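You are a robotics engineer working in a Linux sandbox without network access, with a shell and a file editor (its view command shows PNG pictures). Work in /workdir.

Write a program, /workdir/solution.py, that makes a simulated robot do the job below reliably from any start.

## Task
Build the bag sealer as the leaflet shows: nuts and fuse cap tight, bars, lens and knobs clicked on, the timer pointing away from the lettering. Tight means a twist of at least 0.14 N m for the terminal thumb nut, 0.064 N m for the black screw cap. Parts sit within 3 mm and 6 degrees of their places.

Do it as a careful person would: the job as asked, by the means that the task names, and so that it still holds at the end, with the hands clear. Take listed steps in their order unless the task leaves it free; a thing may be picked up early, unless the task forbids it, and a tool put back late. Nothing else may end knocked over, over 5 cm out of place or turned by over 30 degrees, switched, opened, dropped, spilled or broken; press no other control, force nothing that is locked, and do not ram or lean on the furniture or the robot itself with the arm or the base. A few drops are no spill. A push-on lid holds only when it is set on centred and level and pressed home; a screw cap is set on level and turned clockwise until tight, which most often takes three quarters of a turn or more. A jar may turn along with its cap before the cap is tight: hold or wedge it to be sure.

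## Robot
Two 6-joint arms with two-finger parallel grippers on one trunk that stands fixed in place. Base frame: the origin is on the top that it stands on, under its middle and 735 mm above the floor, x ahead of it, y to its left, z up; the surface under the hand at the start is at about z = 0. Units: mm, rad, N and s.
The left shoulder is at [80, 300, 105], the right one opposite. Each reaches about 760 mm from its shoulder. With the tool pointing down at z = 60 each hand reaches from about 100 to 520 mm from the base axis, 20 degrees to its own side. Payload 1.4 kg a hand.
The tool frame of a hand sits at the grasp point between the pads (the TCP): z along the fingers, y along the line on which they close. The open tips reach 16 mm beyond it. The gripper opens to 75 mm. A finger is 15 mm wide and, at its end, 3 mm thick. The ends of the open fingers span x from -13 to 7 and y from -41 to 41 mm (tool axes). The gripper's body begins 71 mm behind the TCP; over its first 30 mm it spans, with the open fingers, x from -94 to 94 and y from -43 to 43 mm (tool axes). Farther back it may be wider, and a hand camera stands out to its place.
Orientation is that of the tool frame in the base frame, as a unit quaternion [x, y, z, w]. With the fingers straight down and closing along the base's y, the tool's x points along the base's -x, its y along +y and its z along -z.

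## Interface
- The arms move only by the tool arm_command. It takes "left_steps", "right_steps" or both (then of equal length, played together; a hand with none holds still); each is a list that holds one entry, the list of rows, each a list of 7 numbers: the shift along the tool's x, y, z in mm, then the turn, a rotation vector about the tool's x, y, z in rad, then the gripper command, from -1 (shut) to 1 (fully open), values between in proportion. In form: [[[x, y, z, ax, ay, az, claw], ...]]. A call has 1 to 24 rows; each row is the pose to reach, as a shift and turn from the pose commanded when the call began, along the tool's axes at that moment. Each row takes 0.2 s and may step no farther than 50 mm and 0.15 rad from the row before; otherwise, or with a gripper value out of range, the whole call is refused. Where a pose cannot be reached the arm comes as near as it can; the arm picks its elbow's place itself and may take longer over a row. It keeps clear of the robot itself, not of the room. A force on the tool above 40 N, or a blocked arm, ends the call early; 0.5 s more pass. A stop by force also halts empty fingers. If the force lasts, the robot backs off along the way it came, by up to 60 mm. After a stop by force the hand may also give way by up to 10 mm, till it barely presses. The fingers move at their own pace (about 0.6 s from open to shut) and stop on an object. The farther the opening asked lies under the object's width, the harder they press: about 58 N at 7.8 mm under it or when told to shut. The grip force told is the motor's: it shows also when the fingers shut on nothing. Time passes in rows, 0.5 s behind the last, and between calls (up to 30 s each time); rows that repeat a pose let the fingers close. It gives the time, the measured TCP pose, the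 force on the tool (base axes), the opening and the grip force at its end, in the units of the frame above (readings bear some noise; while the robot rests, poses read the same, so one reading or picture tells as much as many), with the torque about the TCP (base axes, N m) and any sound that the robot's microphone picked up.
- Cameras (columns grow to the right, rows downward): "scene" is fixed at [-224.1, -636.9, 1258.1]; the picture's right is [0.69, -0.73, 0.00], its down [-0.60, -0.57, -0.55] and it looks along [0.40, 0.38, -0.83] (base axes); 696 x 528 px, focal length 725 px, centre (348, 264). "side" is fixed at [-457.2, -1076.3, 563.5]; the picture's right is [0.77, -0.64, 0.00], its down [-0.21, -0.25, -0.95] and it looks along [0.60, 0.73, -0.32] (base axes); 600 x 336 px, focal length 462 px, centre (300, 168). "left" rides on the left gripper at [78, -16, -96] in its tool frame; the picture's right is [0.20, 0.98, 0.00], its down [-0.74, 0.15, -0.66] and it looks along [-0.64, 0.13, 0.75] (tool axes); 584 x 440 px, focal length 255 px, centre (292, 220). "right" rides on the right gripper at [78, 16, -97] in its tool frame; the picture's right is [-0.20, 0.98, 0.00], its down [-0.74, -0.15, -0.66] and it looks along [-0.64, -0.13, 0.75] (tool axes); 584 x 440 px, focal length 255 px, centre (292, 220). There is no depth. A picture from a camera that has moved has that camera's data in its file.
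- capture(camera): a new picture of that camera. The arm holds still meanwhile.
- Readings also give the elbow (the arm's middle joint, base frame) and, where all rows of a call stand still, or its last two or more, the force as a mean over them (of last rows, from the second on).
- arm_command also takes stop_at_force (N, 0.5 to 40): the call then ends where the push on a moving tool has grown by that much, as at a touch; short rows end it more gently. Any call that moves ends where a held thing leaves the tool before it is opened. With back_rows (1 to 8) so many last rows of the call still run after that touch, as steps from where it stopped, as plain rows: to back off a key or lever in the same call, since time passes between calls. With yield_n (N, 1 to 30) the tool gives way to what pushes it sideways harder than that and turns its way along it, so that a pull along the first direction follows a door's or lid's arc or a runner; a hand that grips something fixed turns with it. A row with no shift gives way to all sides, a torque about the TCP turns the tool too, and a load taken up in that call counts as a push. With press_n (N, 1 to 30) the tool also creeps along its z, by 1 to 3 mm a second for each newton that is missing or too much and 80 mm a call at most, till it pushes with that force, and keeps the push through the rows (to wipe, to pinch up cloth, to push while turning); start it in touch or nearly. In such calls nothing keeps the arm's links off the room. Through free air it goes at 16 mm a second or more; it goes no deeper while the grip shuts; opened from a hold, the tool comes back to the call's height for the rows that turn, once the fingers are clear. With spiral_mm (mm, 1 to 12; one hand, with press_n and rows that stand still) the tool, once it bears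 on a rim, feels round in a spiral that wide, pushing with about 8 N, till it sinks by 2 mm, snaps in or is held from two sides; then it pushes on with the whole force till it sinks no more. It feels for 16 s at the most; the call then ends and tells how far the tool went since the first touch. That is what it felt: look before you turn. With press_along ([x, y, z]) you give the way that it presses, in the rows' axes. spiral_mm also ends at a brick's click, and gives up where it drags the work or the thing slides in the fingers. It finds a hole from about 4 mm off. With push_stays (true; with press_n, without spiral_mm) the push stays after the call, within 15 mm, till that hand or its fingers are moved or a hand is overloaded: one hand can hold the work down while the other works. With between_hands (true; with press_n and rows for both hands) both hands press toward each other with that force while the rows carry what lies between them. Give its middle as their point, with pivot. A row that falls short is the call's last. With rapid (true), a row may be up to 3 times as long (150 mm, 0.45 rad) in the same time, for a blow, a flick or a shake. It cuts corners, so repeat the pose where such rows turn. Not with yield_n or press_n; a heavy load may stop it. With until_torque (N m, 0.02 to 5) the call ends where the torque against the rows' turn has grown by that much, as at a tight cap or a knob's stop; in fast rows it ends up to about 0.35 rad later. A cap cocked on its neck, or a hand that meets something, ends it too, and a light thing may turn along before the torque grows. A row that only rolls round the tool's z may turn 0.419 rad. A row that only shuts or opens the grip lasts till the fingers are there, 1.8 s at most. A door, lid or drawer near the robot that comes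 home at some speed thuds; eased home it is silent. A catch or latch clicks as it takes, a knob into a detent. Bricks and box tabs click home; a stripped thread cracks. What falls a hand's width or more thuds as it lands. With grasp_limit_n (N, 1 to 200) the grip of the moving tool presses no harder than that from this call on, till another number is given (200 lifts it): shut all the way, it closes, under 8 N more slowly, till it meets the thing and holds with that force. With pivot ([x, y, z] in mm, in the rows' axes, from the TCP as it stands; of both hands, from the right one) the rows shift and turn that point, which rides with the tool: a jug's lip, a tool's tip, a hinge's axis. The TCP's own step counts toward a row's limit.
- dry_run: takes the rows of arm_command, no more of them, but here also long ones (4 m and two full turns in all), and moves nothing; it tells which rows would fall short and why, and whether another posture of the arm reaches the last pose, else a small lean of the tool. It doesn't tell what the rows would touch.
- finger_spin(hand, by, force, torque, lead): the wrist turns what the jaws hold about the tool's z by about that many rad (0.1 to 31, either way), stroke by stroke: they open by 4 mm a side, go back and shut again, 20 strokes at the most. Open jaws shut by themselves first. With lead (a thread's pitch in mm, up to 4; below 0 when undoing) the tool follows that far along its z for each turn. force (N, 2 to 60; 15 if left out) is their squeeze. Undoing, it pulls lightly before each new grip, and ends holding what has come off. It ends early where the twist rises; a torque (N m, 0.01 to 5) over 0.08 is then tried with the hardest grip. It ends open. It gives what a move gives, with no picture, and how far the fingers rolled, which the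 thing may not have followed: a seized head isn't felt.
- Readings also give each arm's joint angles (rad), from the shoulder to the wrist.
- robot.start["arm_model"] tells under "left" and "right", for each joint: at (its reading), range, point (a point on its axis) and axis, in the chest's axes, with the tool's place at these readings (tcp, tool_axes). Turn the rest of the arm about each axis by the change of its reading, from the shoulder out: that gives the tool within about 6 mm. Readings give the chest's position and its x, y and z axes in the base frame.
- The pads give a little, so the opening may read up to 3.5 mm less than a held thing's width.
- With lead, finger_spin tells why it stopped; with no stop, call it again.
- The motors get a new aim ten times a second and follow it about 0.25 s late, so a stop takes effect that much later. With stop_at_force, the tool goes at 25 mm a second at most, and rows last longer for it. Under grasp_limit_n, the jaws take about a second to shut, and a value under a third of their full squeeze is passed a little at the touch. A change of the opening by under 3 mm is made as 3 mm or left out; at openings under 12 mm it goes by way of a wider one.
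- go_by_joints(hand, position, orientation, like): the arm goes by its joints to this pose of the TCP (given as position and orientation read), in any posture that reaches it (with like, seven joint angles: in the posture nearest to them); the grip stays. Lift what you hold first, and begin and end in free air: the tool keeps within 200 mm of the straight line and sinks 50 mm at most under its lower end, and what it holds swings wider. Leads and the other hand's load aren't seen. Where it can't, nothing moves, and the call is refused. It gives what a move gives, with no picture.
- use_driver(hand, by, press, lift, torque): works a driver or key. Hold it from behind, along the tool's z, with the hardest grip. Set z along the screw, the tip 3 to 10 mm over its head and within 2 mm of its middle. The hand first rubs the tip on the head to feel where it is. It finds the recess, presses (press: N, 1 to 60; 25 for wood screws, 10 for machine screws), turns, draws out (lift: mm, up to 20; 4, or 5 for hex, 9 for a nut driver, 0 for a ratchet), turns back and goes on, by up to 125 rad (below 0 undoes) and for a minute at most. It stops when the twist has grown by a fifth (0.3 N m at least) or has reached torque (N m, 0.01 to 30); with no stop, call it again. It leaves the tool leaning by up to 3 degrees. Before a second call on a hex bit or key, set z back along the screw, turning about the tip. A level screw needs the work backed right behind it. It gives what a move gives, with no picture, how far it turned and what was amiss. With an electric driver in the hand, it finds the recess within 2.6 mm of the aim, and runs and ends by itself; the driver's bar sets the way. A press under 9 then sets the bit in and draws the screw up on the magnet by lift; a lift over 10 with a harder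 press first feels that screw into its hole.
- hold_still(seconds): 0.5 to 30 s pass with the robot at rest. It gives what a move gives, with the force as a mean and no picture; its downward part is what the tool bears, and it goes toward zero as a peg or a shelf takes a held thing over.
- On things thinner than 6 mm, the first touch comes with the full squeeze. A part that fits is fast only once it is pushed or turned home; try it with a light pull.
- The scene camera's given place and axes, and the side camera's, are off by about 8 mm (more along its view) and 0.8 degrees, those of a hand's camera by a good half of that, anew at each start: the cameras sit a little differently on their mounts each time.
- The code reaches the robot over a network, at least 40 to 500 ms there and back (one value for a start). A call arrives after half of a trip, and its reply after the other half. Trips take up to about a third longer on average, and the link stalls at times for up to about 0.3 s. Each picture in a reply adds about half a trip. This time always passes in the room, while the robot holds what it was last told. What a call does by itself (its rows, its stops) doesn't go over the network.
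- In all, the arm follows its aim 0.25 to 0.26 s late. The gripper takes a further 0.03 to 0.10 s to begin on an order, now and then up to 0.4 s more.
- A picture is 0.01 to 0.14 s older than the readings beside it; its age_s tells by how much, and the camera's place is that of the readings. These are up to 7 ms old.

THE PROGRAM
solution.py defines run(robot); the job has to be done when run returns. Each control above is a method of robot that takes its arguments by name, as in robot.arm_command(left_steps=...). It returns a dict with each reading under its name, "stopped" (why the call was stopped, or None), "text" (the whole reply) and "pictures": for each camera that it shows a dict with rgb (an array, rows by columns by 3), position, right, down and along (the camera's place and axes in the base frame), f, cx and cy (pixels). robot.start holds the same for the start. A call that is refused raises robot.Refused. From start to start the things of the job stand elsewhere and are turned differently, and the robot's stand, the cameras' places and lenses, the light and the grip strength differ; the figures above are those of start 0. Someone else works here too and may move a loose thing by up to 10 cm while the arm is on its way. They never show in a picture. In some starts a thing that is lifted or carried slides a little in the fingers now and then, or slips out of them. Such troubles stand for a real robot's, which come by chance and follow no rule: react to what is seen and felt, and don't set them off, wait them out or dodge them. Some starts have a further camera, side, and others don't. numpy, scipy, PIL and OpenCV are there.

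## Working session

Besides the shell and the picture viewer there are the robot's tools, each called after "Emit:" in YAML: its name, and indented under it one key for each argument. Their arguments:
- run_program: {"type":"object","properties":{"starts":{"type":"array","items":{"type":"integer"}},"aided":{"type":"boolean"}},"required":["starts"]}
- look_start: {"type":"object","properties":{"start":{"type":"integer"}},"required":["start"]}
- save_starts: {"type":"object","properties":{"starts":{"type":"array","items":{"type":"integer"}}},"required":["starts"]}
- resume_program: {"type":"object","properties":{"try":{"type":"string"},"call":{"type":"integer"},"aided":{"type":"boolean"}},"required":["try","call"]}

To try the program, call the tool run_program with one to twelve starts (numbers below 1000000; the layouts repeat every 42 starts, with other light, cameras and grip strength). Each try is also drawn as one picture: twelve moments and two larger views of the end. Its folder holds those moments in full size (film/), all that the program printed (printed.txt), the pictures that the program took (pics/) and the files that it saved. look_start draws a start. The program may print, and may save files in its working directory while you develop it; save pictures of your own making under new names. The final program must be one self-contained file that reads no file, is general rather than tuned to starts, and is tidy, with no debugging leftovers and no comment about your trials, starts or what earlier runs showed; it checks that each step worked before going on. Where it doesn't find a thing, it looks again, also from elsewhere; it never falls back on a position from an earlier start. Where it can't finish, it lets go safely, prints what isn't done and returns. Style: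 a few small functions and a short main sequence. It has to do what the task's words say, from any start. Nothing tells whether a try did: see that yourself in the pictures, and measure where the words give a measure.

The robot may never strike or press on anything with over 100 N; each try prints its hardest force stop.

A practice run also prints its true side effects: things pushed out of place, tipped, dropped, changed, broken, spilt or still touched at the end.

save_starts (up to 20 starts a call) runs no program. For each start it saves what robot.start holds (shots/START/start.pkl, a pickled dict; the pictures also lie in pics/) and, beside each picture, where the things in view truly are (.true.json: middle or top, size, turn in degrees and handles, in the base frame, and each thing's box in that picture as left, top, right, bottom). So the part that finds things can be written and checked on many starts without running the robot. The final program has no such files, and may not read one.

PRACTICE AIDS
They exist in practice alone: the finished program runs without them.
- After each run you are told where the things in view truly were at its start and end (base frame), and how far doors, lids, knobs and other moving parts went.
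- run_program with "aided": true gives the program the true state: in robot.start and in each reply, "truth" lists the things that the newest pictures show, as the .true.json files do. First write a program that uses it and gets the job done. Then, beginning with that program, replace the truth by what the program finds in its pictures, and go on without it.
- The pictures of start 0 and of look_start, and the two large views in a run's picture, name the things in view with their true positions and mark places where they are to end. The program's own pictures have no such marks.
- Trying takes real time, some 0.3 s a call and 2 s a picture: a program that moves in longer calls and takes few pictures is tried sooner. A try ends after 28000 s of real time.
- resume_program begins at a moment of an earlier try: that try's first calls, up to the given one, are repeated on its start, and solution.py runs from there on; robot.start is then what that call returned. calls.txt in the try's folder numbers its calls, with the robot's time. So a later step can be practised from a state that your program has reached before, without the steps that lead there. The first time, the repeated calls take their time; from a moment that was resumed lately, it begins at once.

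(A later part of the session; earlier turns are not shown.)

```bash
cd /workdir; cat src/a_geom.py src/f_arm.py src/h_cell.py src/d_models.py
```

```text
"""Builds the bag sealer with two soft arms, guided by the hand cameras."""
import contextlib
import copy
import functools
import itertools
from dataclasses import dataclass

import cv2
import numpy as np
from scipy.linalg import block_diag
from scipy.spatial import ConvexHull
from scipy.spatial.transform import Rotation

# ---------------------------------------------------------------- poses (4 x 4, mm)

X, Y, Z = np.eye(3)
rad = np.radians
norm = np.linalg.norm
inv = np.linalg.inv


def unit(v):
    return v / np.maximum(norm(v, axis=-1, keepdims=True), 1e-9)


def pose(shift=(0, 0, 0), turn=(0, 0, 0)):
    """A pose from a shift and a rotation vector, or many from many."""
    shift, turn = np.broadcast_arrays(shift, np.asarray(turn, float))
    T = np.zeros(shift.shape[:-1] + (4, 4))
    T[..., :3, :3] = Rotation.from_rotvec(turn.reshape(-1, 3).copy()).as_matrix().reshape(turn.shape + (3,))
    T[..., :3, 3], T[..., 3, 3] = shift, 1
    return T


def at(x=0.0, y=0.0, z=0.0):
    return pose(np.stack(np.broadcast_arrays(x, y, z), -1))


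def turn(axis, degrees):
    return pose(turn=np.multiply.outer(rad(degrees), axis))


def place(T, points):
    """Points moved by a pose, or by each of many poses."""
    shift = T[:3, 3] if T.ndim == 2 else T[..., None, :3, 3]
    return np.asarray(points, float) @ T[..., :3, :3].swapaxes(-1, -2) + shift


def twist(T):
    """Shift and rotation vector of a pose: the reverse of pose()."""
    return np.r_[T[:3, 3], Rotation.from_matrix(T[:3, :3]).as_rotvec()]


def moved(T, step):
    return T @ pose(step[..., :3], step[..., 3:])


def adjoint(T):
    """Takes a twist from the frame T to the frame that T is given in."""
    R = T[..., :3, :3]
    return np.block([[R, np.cross(T[..., :3, 3:], R, axis=-2)], [np.zeros_like(R), R]])


def doubt(mm, degrees, frame=np.eye(4)):
    """Covariance of a pose that may be shifted along and turned about the axes of a frame."""
    root = adjoint(frame) * np.r_[np.ones(3) * mm, np.ones(3) * rad(degrees)]
    return root @ root.T


def angle(u, v):
    return np.degrees(np.arccos(np.clip(unit(u) @ unit(v), -1, 1)))


# ---------------------------------------------------------------- shapes made of convex solids

class Solid:
    """The convex hull of some points, in one of the colours."""

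    def __init__(self, points, colour):
        self.points, self.colour = np.asarray(points, float), colour
        hull = ConvexHull(self.points)
        face, corner = np.nonzero(hull.neighbors > np.arange(len(hull.neighbors))[:, None])
        normals = np.stack([hull.equations[face, :3], hull.equations[hull.neighbors[face, corner], :3]], 1)
        ends = np.stack([hull.simplices[face, (corner + k) % 3] for k in (1, 2)], 1)
        bent = (normals[:, 0] * normals[:, 1]).sum(1) < 0.99999
        self.ends, self.normals = ends[bent], normals[bent]
        self.planes = np.unique(hull.equations.round(5), axis=0)
        a, b = self.points[self.ends.T]
        offsets = self.points - a[:, None]
        in_face = abs(self.normals @ offsets.swapaxes(1, 2)) < 0.01
        self.broad = (in_face & (norm(np.cross(offsets, unit(b - a)[:, None]), axis=2) > 9)[:, None]).any(2)


def box(xs, ys, zs, colour, fillet=0.0, frame=np.eye(4)):
    corners = np.array(list(itertools.product(xs, ys, zs)), float)
    if fillet:
        out = np.sign(corners - corners.mean(0))
        ball = unit(np.array([d for d in itertools.product((0, 1), repeat=3) if any(d)], float))
        corners = (corners[:, None] + fillet * out[:, None] * (ball - 1)).reshape(-1, 3)
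    return Solid(place(frame, corners), colour)


def lathe(profile, colour, frame=np.eye(4), sides=20):
    """A solid of revolution about the frame's z, from (radius, z) pairs."""
    a = np.arange(sides) * 2 * np.pi / sides
    grow = 1 + (np.pi / sides) ** 2 / 3
    rings = [np.c_[grow * r * np.cos(a), grow * r * np.sin(a), np.full(sides, z)] for r, z in profile]
    return Solid(place(frame, np.vstack(rings)), colour)


def rod(radius, z0, z1, colour, frame=np.eye(4)):
    return lathe([(radius, z0), (radius, z1)], colour, frame, 12 if radius < 4 else 20)


class Shape:
    """A rigid thing made of solids, in its own frame."""

    def __init__(self, solids):
        self.solids = solids
        self.points = np.vstack([s.points for s in solids])
        first = np.cumsum([0] + [len(s.points) for s in solids])
        self.ends = np.vstack([s.ends + k for s, k in zip(solids, first)])
        self.normals = np.vstack([s.normals for s in solids])
        self.broad = np.vstack([s.broad for s in solids])
        self.owner = np.concatenate([np.full(len(s.ends), k) for k, s in enumerate(solids)])
        self.colours = np.array([s.colour for s in solids])
        self.crease = (self.normals[:, 0] * self.normals[:, 1]).sum(1) < 0.6
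        self.lo = np.array([s.points.min(0) for s in solids])
        self.hi = np.array([s.points.max(0) for s in solids])

    def cast(self, eye, targets):
        """Where the rays from eye first hit (1 is at the target), and which solid."""
        rays = targets - eye
        first, hit = np.full(len(rays), np.inf), np.full(len(rays), -1)
        slope = 1 / np.where(np.abs(rays) < 1e-9, 1e-9, rays)
        a, b = (self.lo - eye)[:, None] * slope, (self.hi - eye)[:, None] * slope
        near = np.minimum(a, b).max(2) <= np.maximum(a, b).min(2)
        for k in np.flatnonzero(near.any(1)):
            planes, i = self.solids[k].planes, np.flatnonzero(near[k])
            rate = rays[i] @ planes[:, :3].T
            t = -(planes[:, :3] @ eye + planes[:, 3]) / np.where(np.abs(rate) < 1e-9, 1e-9, rate)
            enter = np.where(rate < -1e-9, t, -np.inf).max(1)
            good = (enter <= np.where(rate >= -1e-9, t, np.inf).min(1)) & (enter > 0) & (enter < first[i])
            first[i[good]], hit[i[good]] = enter[good], k
        return first, hit

    def sample(self, spacing):
        """Points along the edges."""
        a, b = self.points[self.ends.T]
        counts = np.ceil(norm(b - a, axis=1) / spacing).astype(int) + 1
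        points = np.vstack([np.linspace(p, q, n) for p, q, n in zip(a, b, counts)])
        return points[np.unique(np.round(points * 2 / spacing), axis=0, return_index=True)[1]]


# ---------------------------------------------------------------- one arm

# by how many mrad each motor trails: on its own, and more for each 300 mm at which its joint bears the wrist
FRICTION = np.array([[7.5, -3.85, 2, 8.4, 13, 13], [0, 21.1, 15.2, 34, 0, 0]])
SAG = np.array([[0, 1, -2.5, 0, 0, 0], [0, -3.5, 0, 0, 0, 0]])
STIFFNESS = np.array([80, 80, 80, 10, 10, 10]) * 1000
UP = np.array([0, -1.0, 0, 0, 0, 0])


class Trouble(Exception):
    """A step did not work."""


class Arm:
    """An arm and its camera. Poses are true ones, except for read and aim, which are those of the motors."""

    def __init__(self, robot, side):
        self.robot, self.side, self.sign, self.flaws = robot, side, 1 if side == "left" else -1, FLAW_MEAN
        self.chain = Chain(robot.start["arm_model"][side], np.array(robot.start["chest position"]))
        self.claw, self.extra, self.sounds, self.refused = 1.0, np.zeros((2, 2, 6)), "", []
        self.note(robot.start)
        self.aim = self.read
        self.given = self.mount = inv(self.read) @ camera_pose(robot.start["pictures"][side])
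        self.gain, self.offset = np.ones(3), np.eye(4)
        self.other = self.load = self.grip = self.source = self.hold = self.taken = None

    def note(self, reply):
        side = self.side
        self.q = np.array(reply[side + "_joint angles"])[JOINTS]
        self.read = pose(reply[side + "_position"], Rotation.from_quat(reply[side + "_orientation"]).as_rotvec())
        self.gap, self.reply = reply[side + "_finger_gap"], reply
        self.sounds += str(reply.get("heard", ""))
        heard(self)

    def flaw(self, q):
        return moved(np.eye(4), flaw_slopes(self.chain, q) @ self.flaws)

    @property
    def lag(self):
        return np.linalg.lstsq(self.chain.jacobian(self.q), twist(inv(self.read) @ self.aim), rcond=None)[0]

    @property
    def geared(self):
        """The reading, less the play of the gears toward the side that each motor pulls to."""
        return moved(self.read, -self.chain.jacobian(self.q) @ (PLAY * np.tanh(self.lag / 0.004)))

    @property
    def tool(self):
        return self.offset @ self.geared @ self.flaw(self.q)

    @property
    def held(self):
        return self.tool @ self.hold

    @property
    def holds(self):
        return abs(self.gap - self.grip.width + 1) < 2.8

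    @property
    def clicked(self):
        return max(self.sounds.rfind("snap"), self.sounds.rfind("click")) > self.sounds.rfind("pop")

    def solve(self, poses, rounds=2):
        """The joint readings that truly bring the tool to these poses, and the room that the joints have left."""
        q, room = self.chain.solve(poses)
        for _ in range(rounds):
            q, room = self.chain.solve(inv(self.offset) @ poses @ inv(self.flaw(q)))
        return q, room

    def joints(self, tool):
        return self.solve(tool)[0][0]

    def forward(self, q):
        return self.offset @ self.chain.forward(q) @ self.flaw(q)

    def lead(self, q, way):
        """How far ahead the motors must aim for the joints to move this way against their friction."""
        _, axes, points = self.chain.links(q)
        lever = abs((np.cross(Z, points[..., 4:5, :] - points) * axes).sum(-1)) / 300
        return (way * np.maximum(FRICTION[0] + FRICTION[1] * lever, 7.5) + abs(way) * (SAG[0] + SAG[1] * lever)) / 1000

    def send(self, aims, **options):
        """Plays the aims as rows."""
        for first in range(0, len(aims), 24):
            rows = [[*map(float, twist(inv(self.aim) @ aim)), self.claw] for aim in aims[first:first + 24]]
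            self.note(self.robot.arm_command(**{self.side + "_steps": [rows]}, **options))
            self.aim = aims[first:first + 24][-1]
            if self.reply["stopped"] or "out of reach" in self.reply["text"]:
                short, self.aim, why = twist(inv(self.read) @ self.aim), self.read, self.reply["stopped"]
                self.anchor()
                if why or norm(short[:3]) > 25 or norm(short[3:]) > 0.2:
                    raise Trouble(f"the {self.side} arm was stopped: {why or 'out of reach'}")
            elif "leant" in self.reply["text"]:
                raise Trouble(f"the {self.side} arm touched something")

    def reaches(self, tool, gap):
        """Asks the robot whether the hand can come down to a pose, with the lead that this takes, without meeting it."""
        above, q = self.raised(tool, 40), self.joints(tool)
        path = [*np.linspace(self.q, above, 8)[1:], q, q + 1.2 * self.lead(q, np.tanh((q - above) / 0.01))]
        rows = [[*map(float, twist(inv(self.aim) @ T)), min(1.0, 2 * gap / 75 - 1)] for T in self.chain.forward(np.array(path))]
        text = self.robot.dry_run(**{self.side + "_steps": [rows]})["text"]
        short = "8 (" in text or "9 (" in text
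        self.refused += [tool] * short
        log('    dry',short,text[:110])
        return not short

    def play(self, path, **options):
        """Aims at these joint angles in turn, with rows put in between where a step is too long for one."""
        rows = [self.chain.solve(self.aim)[0][0]]
        for goal in path:
            step = twist(inv(self.chain.forward(rows[-1])) @ self.chain.forward(goal))
            rows += list(np.linspace(rows[-1], goal, int(max(norm(step[:3]) / 40, norm(step[3:]) / 0.145)) + 2)[1:])
        self.send(self.chain.forward(np.array(rows[1:])), **options)

    def follow(self, path, pace=30.0):
        """Goes through the joint angles of a path, easing in and out, at pace mm a row at most."""
        for goal in path:
            start = self.chain.solve(self.aim)[0][0]
            between = self.chain.forward(np.linspace(start, goal, 21))
            steps = np.array([twist(inv(a) @ b) for a, b in zip(between, between[1:])])
            rows = int(25 * max(norm(steps[:, :3], axis=1).max() / pace, norm(steps[:, 3:], axis=1).max() / 0.14)) + 1
            share = np.arange(1, rows + 1) / rows
            share -= 0.22 * np.sin(2 * np.pi * share) / (2 * np.pi)
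            self.play(start + np.outer(share, goal - start))

    def trace(self, path):
        """Runs through joint angles that lie close together, leading each joint past its friction."""
        self.play(path + self.lead(path, np.tanh(np.gradient(path, axis=0) / 0.003)))

    def open(self, gap):
        self.claw = min(1.0, 2 * gap / 75 - 1)
        self.send([self.aim])

    def shut(self, force):
        self.claw = -1.0
        self.send([self.aim], grasp_limit_n=force)

    def raised(self, tool, height):
        """The joint angles that lift a pose: straight up where the arm can, else by the shoulder."""
        q, room = self.solve(np.array([at(0, 0, height) @ tool, tool]))
        return q[0] if room[0] > 0.06 else self.swung(tool, height)

    def swung(self, tool, height):
        return self.joints(tool) + UP * height / norm(tool[:2, 3] - self.chain.points[0, :2])

    def creep(self, goal, pace=5.0):
        """Goes a short way to these joint angles, leading each joint past its friction."""
        change = goal - self.chain.solve(self.geared)[0][0]
        change *= abs(change) > 0.002
        rows = int(max(norm(self.chain.jacobian(self.q)[:3] @ change) / pace, abs(change).max() / 0.05)) + 1
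        start = self.chain.solve(self.read)[0][0]
        ramp = start + np.outer(np.r_[1:rows + 1, rows] / rows, change)
        self.play(np.vstack([ramp + self.lead(ramp, np.sign(change)), start + change]))
        crept(self,start,change)

    def strain(self, force, torque=(0, 0, 0)):
        """How far beyond their places the motors must aim for the fingertips to exert a force and a torque."""
        force, torque = np.array([force, torque]) @ self.tool[:3, :3]
        return self.chain.jacobian(self.q).T @ np.r_[force, torque + np.cross(8 * Z, force)] / STIFFNESS

    def bear(self, strains):
        self.play(self.chain.solve(self.read)[0] + strains)

    def press(self, force):
        strain = self.strain(force)
        self.bear(np.array([(self.lag + strain) / 2, strain, strain, strain]))

    def relax(self):
        for share in (0.5, 0, 0):
            self.bear(np.array([share * self.lag] * 2))

    def anchor(self):
        """Makes sure that the motors aim where they are thought to, which a stop or a press leaves in doubt."""
        with contextlib.suppress(self.robot.Refused):
            self.note(self.robot.go_by_joints(hand=self.side, position=self.aim[:3, 3].tolist(),
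                                              orientation=Rotation.from_matrix(self.aim[:3, :3]).as_quat().tolist()))

    def settle(self, goal, points, tolerance, frame=np.eye(4)):
        """Brings points that ride with the tool to where they are at the goal: roughly, then with the wrist across the frame's z."""
< truncated lines 334-374 >
...--------------------- the work cell

SURVEY = [(0, 340, 175, 9, 0), (0, 430, 150, 13, 0), (25, 430, 150, 13, 0), (40, 340, 175, 9, 0), (15, 340, 175, 9, 0),
          (35, 230, 175, 5, 0), (30, 180, 165, 3, 100), (-10, 230, 175, 5, 0), (-30, 180, 165, 3, -100), (-55, 230, 175, 5, 0),
          (-70, 330, 175, 9, 0), (-45, 340, 175, 9, 0), (-30, 430, 150, 13, 0), (-15, 340, 175, 9, 0)]


def true_mount(given, views):
    """Where a camera sits on its hand, by how the open fingers show in its views."""
    shape, cov = fingers(75), doubt((2.5, 2.9, 6), 0.4, given)
    starts = [given @ at(*shift) @ inv(given) for shift in itertools.product((-4, 0, 4), (-4, 0, 4), (-8, 0, 8))]
    T = max((fit(shape, T, cov, views) for T in starts), key=lambda found: found.support).T
    for _ in range(2):
        T = fit(shape, T, cov / 16, views).T
    return inv(T) @ given


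class Cell:
    """The two arms and all that is known to be on the table."""

    def __init__(self, robot):
        self.arms = [Arm(robot, side) for side in ("left", "right")]
        self.arms[0].other, self.arms[1].other = self.arms[::-1]
        self.body, self.rest = Thing("body", body_shape()), Thing("rest", REST)
        self.parts = parts(self.body)
        self.trays = [Thing("tray", tray_shape(colour), outline=tray_outline(colour)) for colour in (BLUE, GREY)]
        self.obstacles = [Thing("mast", Shape([rod(55, 0, 110, BLACK, at(30, -20))]), np.eye(4))]
        self.views, self.surveys, self.known = [], 0, False

    def things(self, *but):
        return [thing for thing in (self.body, *self.trays, self.rest, *self.parts) if thing.T is not None and thing not in but]

    def scenery(self, *but):
        return [(thing.shape, thing.T) for thing in self.things(*but)]

    def ground(self, *but):
        return Ground(self.things(*but) + self.obstacles)

    def level(self, points):
        """The height of the table, the tray or the body's deck under each point."""
        within = lambda thing, *half: (abs(place(inv(thing.T), points)[..., :2]) < half).all(-1)
        return np.maximum(DECK * within(self.body, 175, 55), 6 * (within(self.trays[0], 103, 118) | within(self.trays[1], 103, 118)))

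    def hover(self, part, T):
        """How high the lowest spot of a part in this pose is over that level."""
        points = place(T, part.points)
        return points[:, 2].min() - self.level(points[points[:, 2] < points[:, 2].min() + 1].mean(0))

    def survey(self):
        """Looks over the table with each hand, each time from other places, and finds each camera's colour cast and place."""
        ground, shift, self.views = self.ground(), [8 * np.sin(2 * self.surveys), 0, 0, 0, 0], []
        self.surveys += 1
        for arm in self.arms:
            arm.anchor()
            self.travel(arm, posture(arm, *PARKED))
            arm.open(75)
        for arm in self.arms:
            views = []
            for stop in SURVEY:
                choices = posture(arm, *np.add(stop, shift)) + np.outer(np.arange(0, 0.6, 0.05), UP)
                self.travel(arm, choices[np.argmax(ground.clearance(arm.forward(choices), 75, 20) > 0)], ground)
                views.append(arm.look())
            self.travel(arm, posture(arm, *PARKED), ground)
            gain = TABLE / np.median([tone for view in views for tone in table_tone(view.rgb)], 0)
            arm.gain = arm.gain * gain
            for view in views:
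                view.rgb *= gain
                view.T, view.near = arm.given, []
            if arm.mount is arm.given:
                arm.mount = true_mount(arm.given, views[::4])
            for view in views:
                view.near = [(fingers(75, 0.7), inv(arm.mount))]
            self.views += views
        self.place_views()

    def place_views(self):
        for view in self.views:
            view.tool = moved(view.read, view.slopes @ view.arm.flaws)
            view.T = view.tool @ view.arm.mount

    def calibrate(self, marks, blurs):
        """Finds the flaws of both arms together with the places of some large things."""
        cov = block_diag(*[np.diag(FLAW_SIZE ** 2)] * 2, *[doubt((15, 15, 0.01), (0.001, 0.001, 4))] * len(marks))
        slots = np.split(np.eye(len(cov)), np.cumsum([len(FLAW_SIZE)] * 2 + [6] * len(marks))[:-1])
        for blur in blurs:
            sights = []
            for view, (mark, slot) in itertools.product(self.views, zip(marks, slots[2:])):
                if view.pixels(place(mark.T, mark.outline.points))[1].mean() > 0.2:
                    frame = inv(mark.T) @ view.tool
                    H = slot - adjoint(frame) @ view.slopes @ slots[self.arms.index(view.arm)]
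                    sights.append(Sight(view, mark.outline, mark.T, [(m.outline, m.T) for m in marks if m is not mark], H, doubt(0.5, 0.2, frame)))
            found = align(sights, cov, 400, blur, sum((FLAW_MEAN - arm.flaws) @ slot for arm, slot in zip(self.arms, slots)))
            for arm, slot in zip(self.arms, slots):
                arm.flaws = arm.flaws + slot @ found.step
            for mark, slot in zip(marks, slots[2:]):
                mark.T = moved(mark.T, slot @ found.step)
            self.place_views()
        log('calibrated', found.support)

    def travel(self, arm, goal, ground=None):
        """Goes to these joint angles, with the shoulder raised on the way as far as the things on the table ask."""
        ground, start = ground or self.ground(), arm.chain.solve(arm.aim)[0][0]
        load = place(arm.hold, arm.load.points) if arm.load else np.zeros((0, 3))
        arm.offset = np.eye(4)
        for margin, lifts in itertools.product((16, 6), sorted(itertools.product((0, 0.1, 0.2, 0.35, 0.5, 0.7), repeat=2), key=sum)):
            path = np.array([start, goal]) + np.outer(lifts, UP)
            if ground.clearance(arm.forward(np.linspace(*path, 40)), arm.gap, margin, load).min() > 0:
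                return arm.follow([q for q, lift in zip(path, lifts) if lift] + [goal], 30 if arm.load else 45)
        raise Trouble(f"the {arm.side} arm has no free way")

    def make_way(self, arm, tool):
        """Parks the other hand out of this one's way to a pose."""
        aside, parked = (posture(arm.other, *spot) for spot in (ASIDE, PARKED))
        choices = [aside] if abs(tool[1, 3] - arm.other.chain.points[0, 1]) < 170 else [aside, parked]
        if abs(choices - arm.other.q).max(1).min() > 0.1:
            self.travel(arm.other, choices[-1])

    def approach(self, arm, tool, least):
        """Goes to where the hand is safely above a pose, and gives that height."""
        self.make_way(arm, tool)
        ground, load = self.ground(), place(arm.hold, arm.load.points) if arm.load else np.zeros((0, 3))
        height = next((h for h in range(least, 140, 10) if ground.clearance(arm.forward(arm.raised(tool, h)), arm.gap, 10, load) > 4), 140)
        self.travel(arm, arm.raised(tool, height), ground)
        return height

    def locate(self, arm):
        """Takes a picture and corrects the hand's pose by how the body shows in it."""
        view, body, tool = arm.look(), self.body, arm.tool
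        others = self.scenery(body) + ([(arm.load.shape, arm.held)] if arm.load else [])
        fits = []
        for size in itertools.takewhile(lambda _: not fits or fits[0].support < 0.6, (1.5, 5)):
            fits.append(fit(body.shape, body.T, doubt(size, size / 3, inv(body.T) @ tool), [view], others, count=1500))
        found = fits[-1] if fits[-1].support > fits[0].support + 0.02 else fits[0]
        if found.support < 0.35:
            snap(view,[(body.shape,body.T)],'lost')
            raise Trouble("the body is not where it was")
        log('    locate',*('%.2f'%f.support for f in fits), twist(inv(tool) @ body.T @ inv(found.T) @ tool)*DEG)
        arm.offset = body.T @ inv(found.T) @ arm.offset
        view.T = arm.tool @ arm.mount
        return view

    def measure(self, arm, view):
        """Finds how the part sits in the fingers. The farther it seems to have slid in them, the better that has to show."""
        part, tool, pads = arm.load, arm.tool, pose(place(arm.taken, arm.grip.contact))
        if not arm.holds:
            raise Trouble(f"the {part.name} is not well in the fingers")

        def refit(hold, mm=1, degrees=2, across=1.0):
            cov = doubt((mm, 0.2 * across, mm if mm > 1 else part.sharp), (across, degrees, 0.7 * across), inv(hold) @ pads)
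            found = fit(part.shape, tool @ hold, cov, [view], self.scenery())
            return found.support, inv(tool) @ found.T

        (best, hold), taken = refit(arm.taken), arm.taken
        log('    measure %.2f'%best, twist(inv(pads)@hold@inv(taken)@pads)*DEG)
        for swing, mm, degrees in [(0, 4, 10)] + [(swing, 1, 2) for swing in (-5, 5, -10, 10) if not part.round]:
            support, slid = refit(refit(pads @ turn(Y, swing) @ inv(pads) @ taken, mm, degrees, 0.1)[1])
            slide = twist(inv(pads) @ slid @ inv(taken) @ pads)
            support -= 0.04 + 0.012 * norm(slide[:3]) + 0.2 * norm(slide[3:])
            if support > best:
                log('    SLID %.2f'%support, slide*DEG)
                best, hold, arm.taken = support, slid, slid
        arm.hold = inv(tool) @ pointed(part, tool @ hold, [view], 25)
        snap(view,[(part.shape,arm.held),(self.body.shape,self.body.T)],'m_'+part.name)


# ---------------------------------------------------------------- the gripper and the things of the job

def fingers(gap, grow=0.0):
    """Two wedges, from sections: z, back x, offset of the pad, thickness."""
    sections = [(15.8 + grow, -4.5, 0, 2.6), (10.5, -9.7, 0, 3.9), (-8.5, -25.4, 0.65, 5.9), (-53, -68, 4.9, 20.1), (-61.5, -76, 5.15, 20.2)]
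    shape = Shape([Solid([(x, side * (gap / 2 + y), z) for z, back, pad, thick in sections[k:k + 2]
                          for x, y in ((6 + grow, pad - grow), (6 + grow, pad + thick + grow),
                                       (back - grow, 0.77 * pad - grow), (back - grow, pad + 0.7 * thick + grow))], BLACK)
                   for side in (-1, 1) for k in range(4)])
    z = shape.points[shape.ends, 2]
    shape.crease &= (abs(z[:, 0] - z[:, 1]) > 1) | (z.max(1) < -61)
    return shape


DECK = 62.0
SEAL, HINGE = at(68, 12, DECK), at(-150, 12, DECK + 30)
SPRING_PEG, HOLDER, LAMP, DIAL = at(-48, 12, DECK), at(-40, -37, DECK), at(12, -40, DECK), at(-98, -33, DECK)
SOCKET = at(-65, -80)


def body_shape():
    """The sealer's body: x runs from the hinge to the seal, and the lettering faces -y."""
    solids = [box((-175, 175), (-54.85, 54.85), (3.1, DECK), TEAL, 4.1),
              lathe([(4.7, 0), (4.7, 14.2), (3.6, 17.7)], STEEL, SPRING_PEG),
              rod(10.9, 0, 5.2, BLACK, HOLDER), rod(7, 5.2, 19.2, BLACK, HOLDER),
              lathe([(4.4, 0), (4.4, 6), (3, 8.8)], CREAM, LAMP),
              rod(6, 0, 1.8, STEEL, DIAL), lathe([(2.85, 1.8), (2.85, 10.2), (2, 12.6)], STEEL, DIAL, 12)]
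    for k in range(8):
        half = 1.0 if k else 1.6
        solids.append(box((16.1, 20.8), (-half, half), (0, 0.3), WHITE, frame=DIAL @ turn(Z, 90 - k * 270 / 7)))
    cheek = [(13.7 * np.cos(a), 13.7 * np.sin(a)) for a in np.linspace(0, np.pi, 11)] + [(-13.7, -30), (13.7, -30)]
    saddle = [(0, -30), (0, -17.1), (9.8, -7.1), (16.9, -7.1), (16.9, -30)]
    for half in (np.eye(4), turn(Z, 180)):
        seal, hinge = SEAL @ half, HINGE @ half
        solids += [box((-50, 50), (16.1, 26.5), (0, 1.4), STEEL, frame=seal),
                   box((65.55, 68.45), (-10.3, 10.3), (0, 6.4), STEEL, frame=seal),
                   rod(6.9, 0, 15.7, BRASS, seal @ at(82)), rod(2.3, 15.7, 32.2, BRASS, seal @ at(82)),
                   Solid(place(hinge, [(x, y, z) for x, z in cheek for y in (13.75, 19.55)]), TEAL),
                   Solid(place(hinge, [(x, y, z) for x, z in saddle for y in (-13.6, 13.6)]), TEAL)]
        for side in (-1, 1):
            solids += [box((55.8, 65.55), (7.75 * side, 10.3 * side), (0, 6.4), STEEL, frame=seal),
                       lathe([(2.05, 1.4), (2.05, 9.3), (1.2, 11.2)], STEEL, seal @ at(36 * side, 18.8), 12)]
    return Shape(solids)


def tray_outline(colour):
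    """Only the outline of a tray, since its rim shows several lines close together."""
    shape = Shape([box((-105, 105), (-120, 120), (0, 10.3), colour, 1.2)])
    shape.crease[:] = False
    return shape


def tray_shape(colour):
    solids = [box((-104, 104), (-119, 119), (1, 6), colour)]
    for k in (-1, 1):
        solids += [box((-105, 105), (116 * k, 120 * k), (0, 10.3), colour), box((101 * k, 105 * k), (-120, 120), (0, 10.3), colour)]
    if colour == BLUE:
        solids += [box((x - 3, x + 3), (17, 47), (6, 15), BLUE) for x in (-50, 50)]
        solids += [rod(radius, 6, top, BLUE, at(x, -75)) for x, radius, top in ((-60, 1.7, 11), (0, 1.7, 11), (60, 4, 18))]
    else:
        solids += [box((50, 70), (y - 2, y + 2), (6, 15), GREY) for y in (-9, 16)] + [rod(8, 6, 14, GREY, SOCKET)]
    return Shape(solids)


def hole(radius, z, colour, frame=np.eye(4)):
    """The mouth of a hole, as a flat spot on a face."""
    return lathe([(radius, z - 0.15), (radius, z + 0.15)], colour, frame, 14)


LEAFLET = Shape([box((0, 1.5), (-212, 212), (1, 300), WHITE, frame=turn(Y, 27.5))])
REST = Shape([box((15, 215), (-25, 25), (-26, -7), TAN)])
SIDES, ACROSS = (-1, 1), turn(X, 90)
SHAPES = {name: Shape(solids) for name, solids in {
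    "insulator": [box((-64.9, 64.9), (-6.9, 6.9), (0.2, 15.9), WHITE)],
    "strip": [box((-75, 75), (-3.05, 3.05), (0.5, 1.1), STEEL), *(rod(7.7, 0.2, 3.6, COPPER, at(82 * k)) for k in SIDES),
              *(hole(3.65, 3.6, STEEL, at(82 * k)) for k in SIDES)],
    "nut": [rod(6, 0, 4.5, BRASS), rod(10.35, 4.5, 14, BRASS), hole(3.5, 14, BRASS)],
    "cover": [box((-54.1, 54.1), (-9.55, 9.55), (0.7, 19.6), TAN),
              *(box((-54.1, 54.1), (9.55 * k, 15.2 * k), (0.3, 0.9), TAN) for k in SIDES)],
    "bar": [box((-50, 50), (-7.8, 7.8), (0, 8), STEEL), box((-12.7, 12.7), (-4.7, 4.7), (6.5, 30), BLACK, 1.5),
            *(hole(3, z, STEEL, at(36 * k)) for k in SIDES for z in (0, 8))],
    "spring": [rod(8.4, 0.5, 40.5, STEEL)],
    "fuse": [rod(2.9, 0, 6, STEEL), rod(2.85, 6, 26, CREAM), rod(2.9, 26, 32, STEEL)],
    "timer": [lathe([(13.85, 0), (13.85, 16.4), (12.45, 18)], CREAM), hole(4, 0, CREAM)],
    "lens": [lathe([(7.75, 0), (7.75, 10), (7.3, 12.5), (5.4, 15), (2, 16.4)], ORANGE), hole(5, 0, ORANGE)],
    "cap": [lathe([(11.55, 0.1), (11.55, 26.2), (10.75, 29.8)], BLACK)],
    "lever": [box((5, 289.8), (-12.7, 12.7), (-5.9, 10.5), TEAL, 1.2), rod(12.1, -12.6, 12.6, TEAL, ACROSS),
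              box((-39, -9), (-12.65, 12.65), (-2.2, 16.5), STEEL, 1.2),
              lathe([(4.8, 10.5), (4.8, 19.6), (4, 22.5)], STEEL, at(262), 12)],
    "pin": [rod(8.7, 0, 17.9, RED), lathe([(2.7, 0), (2.7, -43.5), (1.4, -45.9)], STEEL, sides=12)],
    "knob": [rod(9, 0, 17, BLACK), lathe([(14, 17), (19.45, 21.3), (19.45, 29.8), (17.05, 34)], BLACK)]}.items()}
```

```bash
cd /workdir; cat src/g_plan.py
```

```text
# ---------------------------------------------------------------- the parts, how each may be held, and where it goes

class Thing:
    def __init__(self, name, shape, T=None, outline=None):
        self.name, self.shape, self.T, self.outline = name, shape, T, outline or shape


@dataclass
class Grip:
    """A point of a part between the pads, the hand's pose on the part, and the part's width there."""
    contact: np.ndarray
    tool: np.ndarray
    width: float
    cost: float
    final: bool


# the tilts at which a part may lie, where these are not 0, 90 and 180 degrees
RESTS = {"insulator": (0, 90), "strip": (0,), "cover": (0, 106, 180), "bar": (0, 98), "spring": (0, 90), "fuse": (0, 90),
         "pin": (90, 180), "knob": (0, 120, 180)}
# how far over its seat a part is surely guided, so that it may drop or be pushed the rest of the way
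GUIDED = {"cover": 5, "spring": 10, "fuse": 11, "cap": 13, "pin": 10}
RIMS = {"cap": 9.5, "lens": 6.4, "timer": 7}
TILTS = np.arange(-180, 180, 7.5)
TO_CAMERA = unit(np.array([78, 0, -105]))


class Part(Thing):
    """
    seat: its place on its base. depth: how far above that it first meets the base. stop: how far above it the
    sliding ends. turns: its symmetry about z. holds: (x, z, width) of the places to grip it by; those with a
    turn of the hand added serve only to lay it down anew. push: the most force that it takes to get it home.
    twist: the torque that makes it tight. thread: the least number of turns that this takes.
    """

    def __init__(self, name, base, seat, depth, stop, turns, holds, squeeze, push=0, twist=0.0, thread=0):
        super().__init__(name, SHAPES[name], outline=Shape(SHAPES[name].solids[:1]) if name == "pin" else None)
        self.base, self.seat, self.depth, self.stop = base, seat, depth, stop
        self.squeeze, self.push, self.clicks, self.twist, self.thread = squeeze, push, push > 20, twist, thread
        self.points = self.shape.sample(5)
        self.middle = (self.shape.points.min(0) + self.shape.points.max(0)) / 2
        self.tip, self.loose = self.shape.points[:, 2].min(), stop * bool(twist)
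        self.round = np.ptp(self.shape.points[:, 0]) < 90
        self.symmetries = turn(Z, np.arange(turns) * 360 / turns)
        self.rests = RESTS.get(name, (0, 90, 180))
        self.perches = {"lever": (13, 0), "strip": (9, 0)}.get(name, (0,))
        self.guided, self.sure = GUIDED.get(name, stop + 2.6), 0.33 if name == "fuse" else 0.45
        self.steady = self.handled = self.suspect = self.done = False
        self.rolls, self.tries = name in ("insulator", "cover", "lever"), 0
        self.hinged, self.sharp = name == "lever", 0.25 if name == "spring" else 1.0
        self.care = (0.3 if self.hinged else 1, 1)
        self.grips, self.dislike, self.missed = [], np.zeros((2, 1)), []
        spins = [0] if turns > 1 else range(0, 360, 15 if self.round else 180)
        for (x, z, width, *spare), spin, inset in itertools.product(holds, spins, (7, 11, 13)):
            tools = at(x, 0, z) @ turn(Z, spin) @ (*spare, np.eye(4))[0] @ turn(Y, TILTS + 180) @ at(1, 0, -inset)
            blind = (abs(tools[:, 2, :3] @ TO_CAMERA) < 0.45) * (name in RIMS)
            costs = 0.06 * abs(x - holds[0][0]) + 0.3 * (inset > 7) + 1.2 * (inset > 11) + 1.25 * len(spare) + 8 * blind
            costs[(abs(TILTS) > 90) & (name == "cover") & (not spare)] = np.inf
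            self.grips += [Grip(np.array([x, 0, z]), tool, width, cost, not spare) for tool, cost in zip(tools, costs)]

    @property
    def goal(self):
        return self.base.T @ self.seat

    def shun(self, arm, tried):
        """Makes an arm and a grip that have been tried, and the grips like it, less welcome."""
        self.dislike[int(arm.side == "right")] += 0.5
        for grip in self.grips:
            grip.cost += 2.5 * (angle(grip.tool[:3, 2], tried.tool[:3, 2]) < 10)

    def forget(self):
        """Gives up the pose, and makes its spot less believable."""
        self.missed.append(place(self.T, self.middle))
        self.T = None

    def ends(self, z):
        """The points at this height that have to be in place: one for a round part, else two."""
        return np.array([(0, 0, z)] if self.round else [(k * (30 if self.hinged else 60), 0, z) for k in SIDES])


def parts(body):
    """The parts in the leaflet's order."""
    along = lambda z, width, *xs: [(x, z, width) for x in xs]
    lever = Part("lever", body, HINGE @ turn(Y, -9.5), 25, 16, 1, [*along(3.5, 25.4, 60, 40, 85), (70, 2.3, 16.4, ACROSS)], 58)
    return [Part("insulator", body, SEAL, 6.4, 0, 2, [*along(10.5, 14, 0, -22, 22), (0, 8, 15.7, ACROSS)], 45),
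            Part("strip", body, SEAL @ at(0, 0, 15.7), 16.5, 8, 2, [*along(0.8, 6, 0, -25, 25), (82, 2.2, 15.4)], 15),
            *(Part("nut", body, SEAL @ at(82 * k, 0, 19.3), 12.9, 6, 24, [(0, 10, 20.7)], 50, twist=0.14, thread=6) for k in SIDES),
            Part("cover", body, SEAL, 16.8, 0, 2, [*along(13.5, 19, 0, -20, 20), (0, 10, 19.3, ACROSS), (0, 2, 30.4, np.eye(4))], 15),
            *(Part("bar", body, SEAL @ at(0, 18.8 * k, 1.4), 9.8, 5, 2, [(0, 25, 9.4), (0, 23, 25.4, turn(Z, 90))], 58, 38) for k in (1, -1)),
            Part("spring", body, SPRING_PEG, 17.7, 0, 24, [(0, 31, 17)], 15),
            Part("fuse", body, HOLDER, 19.2, 4, 24, [(0, 27, 6)], 15),
            Part("timer", body, DIAL @ at(0, 0, 1.8), 10.8, 5, 1, [(0, 11, 28)], 58, 38),
            Part("lens", body, LAMP, 8.8, 3.5, 24, [(0, 9, 15.5)], 40, 38),
            Part("cap", body, HOLDER @ at(0, 0, 5.2), 27, 6, 24, [(0, 20, 23), (0, 15, 29.7, ACROSS)], 35, twist=0.064, thread=2),
            lever,
            Part("pin", body, HINGE @ at(0, -19.6) @ ACROSS, 45.3, 0, 24, [(0, 11, 17.4), (0, -12, 5.4, np.eye(4))], 58, 10),
            Part("knob", lever, at(262, 0, 10.5), 12, 6, 24, [(0, 26, 39)], 58, 38)]


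# ---------------------------------------------------------------- free room

BULK = Shape([*(box((-94, 94), (y, y + 21.5), (-101, -71), BLACK) for y in (-43, 0, 21.5)), box((-94, 100), (-55, 55), (-130, -101), BLACK),
              lathe([(30, -225), (62, -190), (62, -145)], BLACK, at(-44), 8)]).sample(14)
# balls that stand for the left hand and its camera where it comes near an arm: x, y, z and radius
HAND = np.array([(77, -17, -115, 16), (-45, 0, -118, 64), *((x, k * y, z, radius) for k in SIDES
                                                           for x, y, z, radius in ((-2, 13, 6, 11), (-1, 30, -52, 7), (-72, 26, -55, 16)))])


@functools.cache
def finger_points(gap):
    return fingers(gap).sample(3.5)


class Ground:
    """The heights of the things on the table, in cells of 1 mm."""
    corner, size = np.array([-150, -750]), np.array([950, 1550])

    def __init__(self, things):
        self.grown = {0: np.zeros(self.size, np.float32)}
        for thing in things:
            for solid in thing.shape.solids:
                ends = place(thing.T, solid.points)[:, :2] - self.corner
                (x0, y0), (x1, y1) = np.clip([ends.min(0) - 1, ends.max(0) + 2], 0, self.size).astype(int)
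                a, b, c, d = np.float32(solid.planes @ inv(thing.T) @ at(*self.corner)).T[..., None, None]
                x, y = np.ogrid[x0:x1, y0:y1]
                level = -(a * np.float32(x) + b * np.float32(y) + d) / np.where(abs(c) < 1e-4, 1e-4, c)
                upper = c.ravel() > -1e-4
                top, cells = level[upper].min(0), self.grown[0][x0:x1, y0:y1]
                np.maximum(cells, np.where(top >= level[~upper].max(0), top, 0), out=cells)

    def heights(self, points, margin):
        """The height of all that lies within the margin of each point."""
        if margin not in self.grown:
            self.grown[margin] = cv2.dilate(self.grown[0], np.ones((2 * margin + 1,) * 2, np.uint8))
        cells = np.clip(points[..., :2] - self.corner + 0.5, 0, self.size - 1).astype(int)
        return self.grown[margin][cells[..., 0], cells[..., 1]]

    def gap(self, points, margin):
        return (points[..., 2] - self.heights(points, margin)).min(-1)

    def drop(self, part, T):
        """The pose moved straight down or up till the part just touches what is under it."""
        return at(0, 0, -self.gap(place(T, part.points), 0)) @ T

    def clearance(self, tools, gap, margin, load=np.zeros((0, 3))):
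        """By how much the hand and its load keep the margin at each of the poses."""
        points, bulk = np.vstack([finger_points(round(gap)), load]), max(margin, 7)
        return np.minimum(self.gap(place(tools, points), margin) - margin, self.gap(place(tools, BULK), bulk) - bulk)

    def opening(self, tool, width):
        """The widest useful opening of the fingers round something this wide."""
        return next((width + extra for extra in (16, 12, 9) if self.clearance(tool, width + extra, 2) > -1), width + 6)


# ---------------------------------------------------------------- choosing grips and ways

PARKED, ASIDE = (25, 300, 175, 9, 0), (65, 260, 175, 7, 0)


def posture(arm, outward, radius, height, pitch, roll):
    """Joint angles for a hand that is swung outward from straight ahead, mirrored for the right arm."""
    T = at(*arm.chain.points[0, :2]) @ turn(Z, outward * arm.sign) @ at(radius, 0, height) @ turn(Y, -pitch) @ turn(Z, roll * arm.sign) @ DOWN
    return arm.chain.solve(T)[0][0]


def crowding(balls, arm, q):
    """A cost that rises steeply as the balls of a hand come near the foot or the upper arm of an arm in this posture."""
    foot, shoulder, elbow = arm.chain.links(q)[2].swapaxes(0, 1)[:3, :, None]
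    to_foot = norm(np.maximum(abs(balls - foot * [1, 1, 0]) - [46, 97, 51], 0), axis=2)
    to_limb = [norm(balls - point, axis=2) - (41 if k else 50) for k, point in enumerate(np.linspace(shoulder, elbow, 12))]
    return np.exp((18 - (np.min([to_foot, *to_limb], 0) - HAND[:, 3]).min(1)) / 5)


def effort(arm, tools, ground, width, push=0):
    """How awkward each pose is for a hand that opens round something this wide, and pushes down; endless where it cannot."""
    lean = np.degrees(np.arccos(np.clip(-tools[..., 2, 2], -1, 1)))
    cost = (lean / 30) ** 2 + (tools[..., 2, 1] / 0.25) ** 2
    good = lean < 62
    for refused in arm.refused:
        good &= norm((tools - refused) * [1, 1, 1, 0.015], axis=(-2, -1)) > 0.15
    if good.any():
        q, room = arm.solve(tools[good], 1)
        if push:
            strain = -push * (tools[good][:, 2:3, :3] @ arm.chain.jacobian(q)[:, :3])[:, 0] / STIFFNESS
            room = np.minimum(room, arm.chain.solve(arm.chain.forward(q + strain))[1] + 0.06)
            cost[good] += (norm(strain[:, 3:], axis=1) / 0.2) ** 4
        cost[good] += (0.25 / np.maximum(room, 0.01)) ** 2
        good[good] = room > 0.09
    if good.any():
        q = q[room > 0.09]
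        balls = place(arm.chain.forward(q), HAND[:, :3] * [1, arm.sign, 1])
        cost[good] += crowding(balls, arm, q) + crowding(balls, arm.other, posture(arm.other, *ASIDE)[None])
        tight = np.minimum(ground.clearance(tools[good], width, 1), ground.clearance(tools[good], width + 6, 1))
        cost[good] += 1.5 * (ground.clearance(tools[good], width + 12, 3) < -1) + 0.7 * (tight < 1.5) + (tight < 0) * (8 - 4 * tight)
        good[good] = (tight > -3) & (cost[good] < 60)
    return np.where(good, cost, np.inf)


def options(arms, part, ground, *places):
    """For each arm and grip: which of the part's symmetric poses suits best at all of the places (pose, push), and its cost."""
    tools = part.symmetries @ np.array([grip.tool for grip in part.grips])[:, None]
    widths, cost = np.array([grip.width for grip in part.grips]), np.zeros((2, *tools.shape[:2]))
    for (k, arm), (T, push), width in itertools.product(enumerate(arms), places, set(widths)):
        cost[k, widths == width] += effort(arm, T @ tools[widths == width], ground, width, push) / len(places)
    return places[0][0] @ part.symmetries[cost.argmin(2)], cost.min(2) + [grip.cost for grip in part.grips] + part.dislike


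def resting_places(cell, part, ground, tilts):
    """Poses in which a part may be laid down for a new grip, on free and level spots all over the table."""
    yaws = lambda tilt: range(0, 360, 30) if tilt or len(part.symmetries) == 1 else range(0, 180, 180 if part.round else 30)
    ways = [turn(Z, yaw) @ turn(X, tilt) @ pose(-part.middle) for tilt in tilts for yaw in yaws(tilt)]
    shifts = np.array(sorted(itertools.product(range(-48, 49, 12), range(-72, 73, 24), [0]), key=norm))
    for way, x, y in itertools.product(ways, (190, 290, 390), (-330, -160, 0, 160, 330)):
        spots, points = shifts + [x, y, 0], place(way, part.points)
        under, level = spots[:, None] + points * [1.3, 1.3, 0], cell.level(spots)
        free = (cell.level(under) == level[:, None]).all(1) & (ground.heights(under, 10).max(1) < level + 2)
        free &= ((level < DECK) | (way[2, 2] > 0.9)) & (norm(abs(spots) - cell.arms[0].chain.points[0], axis=1) > 175)
        for k in np.flatnonzero(free)[:1]:
            yield at(*spots[k, :2], level[k] - points[:, 2].min()) @ way


def rolling_move(cell, part, ground):
    """A move that lays a long part down so aslant that it falls a quarter turn nearer to upright."""
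    starts, taking = options(cell.arms, part, ground, (part.T, 0))
    moves = []
    for T, roll in itertools.product(resting_places(cell, part, ground, [90 * (part.T[2, 2] < -0.7)]), (-30, 30)):
        ends, putting = options(cell.arms, part, ground, (at(0, 0, 9) @ T @ pose(part.middle) @ turn(X, roll) @ pose(-part.middle), 0))
        k, g = np.unravel_index((taking + putting).argmin(), taking.shape)
        moves.append(((taking + putting)[k, g], cell.arms[k], part.grips[g], starts[k, g], ends[k, g], False))
    cost, *best = min(moves, key=lambda move: move[0], default=[np.inf])
    log('plan',part.name,best and best[0].side,'roll %.1f'%cost,len(moves))
    if np.isinf(cost):
        raise Trouble(f"no hand can turn the {part.name} upright")
    return best


def plan(cell, part):
    """The first move on the cheapest way to the seat: arm, grip, the part's pose as taken and as put, and whether that is the seat."""
    ground = cell.ground(part)
    if part.rolls and part.T[2, 2] < 0.7:
        return rolling_move(cell, part, ground)
    starts, taking = options(cell.arms, part, ground, (part.T, 0))
    home = (part.goal, 28) if part.clicks else (part.goal @ at(0, 0, part.stop), 0)
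    ends, seating = options(cell.arms, part, ground, home, (part.goal @ at(0, 0, part.depth + 3), 0))
    onward = seating = seating + np.where([grip.final for grip in part.grips], 0, np.inf)
    tilts = [0] if part.rolls else [tilt for tilt in part.rests if tilt < 100 and (part.name, tilt) != ("fuse", 0)]
    direct = (taking + seating).min() <= taking.min() + 6
    spots = [] if direct else [options(cell.arms, part, ground, (T, 0)) for T in resting_places(cell, part, ground, tilts)]
    if spots:
        poses, costs = map(np.array, zip(*spots))
        slants = np.arange(-5, 6) if part.name == "bar" else np.arange(-3, 4)
        putting = np.array([np.roll(costs.reshape(len(spots), 2, -1, len(TILTS)), -k, 3).reshape(costs.shape) + 3.4 * abs(k / slants[-1]) ** 3 for k in slants])
        for _ in range(3):
            via = putting + 4 + (costs + onward).min((1, 2))[:, None, None]
            onward = np.minimum(seating, via.min((0, 1)))
    k, g = np.unravel_index((taking + onward).argmin(), taking.shape)
    log('plan',part.name,cell.arms[k].side,'take %.1f on %.1f direct %.1f'%(taking[k,g],onward[k,g],(taking+seating).min()),'spots',len(spots),'contact',part.grips[g].contact,'tilt',TILTS[g%len(TILTS)],'inset %.0f'%(inv(part.grips[g].tool)@np.r_[part.grips[g].contact,1])[2])
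    if not np.isfinite(taking + onward)[k, g]:
        raise Trouble(f"no hand can get the {part.name} to its place")
    arm, grip = cell.arms[k], part.grips[g]
    if seating[k, g] <= onward[k, g]:
        return arm, grip, starts[k, g], part.goal @ inv(home[0]) @ ends[k, g], True
    choices = []
    for slant, spot in np.transpose(np.unravel_index(via[:, :, k, g].argsort(None)[:12], via.shape[:2])):
        other = g - g % len(TILTS) + (g + slants[slant]) % len(TILTS)
        T = poses[spot, k, other] @ part.grips[other].tool @ inv(grip.tool)
        T = pose((poses[spot, k, other] - landed(cell, part, T))[:3, 3] * [1, 1, 0]) @ T
        choices.append((via[slant, spot, k, g] + effort(arm, T @ grip.tool[None], ground, grip.width)[0], T))
    return arm, grip, starts[k, g], min(choices, key=lambda choice: choice[0])[1], False


def checked_plan(cell, part):
    """The best move whose poses the robot says that it can reach."""
    for _ in range(80):
        arm, grip, start, end, final = chosen = plan(cell, part)
        for T in (start, end, end @ at(0, 0, part.depth + 3))[:2 + final]:
            cell.make_way(arm, T @ grip.tool)
            if not arm.reaches(T @ grip.tool, grip.width + 12):
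                break
        else:
            return chosen
    raise Trouble(f"no hand can reach the {part.name}")


def best_stroke(cell, part):
    """The arm, and the longest clockwise run of its hand's poses round a part that is to be screwed down."""
    ground, runs = cell.ground(part), []
    for arm, grip in itertools.product(cell.arms, part.grips[:2 * len(TILTS)]):
        tools = part.goal @ at(0, 0, 3) @ turn(Z, -np.arange(0, 720, 7.5)) @ grip.tool
        cost = np.tile(effort(arm, tools[:48], ground, grip.width + 6), 2)
        for good, run in itertools.groupby(range(96), key=lambda k: cost[k] < 6):
            run = list(run)[:24]
            if good:
                runs.append((len(run) - 3 * (cost[run].mean() + 5 * grip.cost), arm, grip, tools[run]))
    if not runs or len(max(runs, key=lambda run: run[0])[3]) < 4:
        raise Trouble(f"no hand can turn the {part.name}")
    return max(runs, key=lambda run: run[0])[1:]
```

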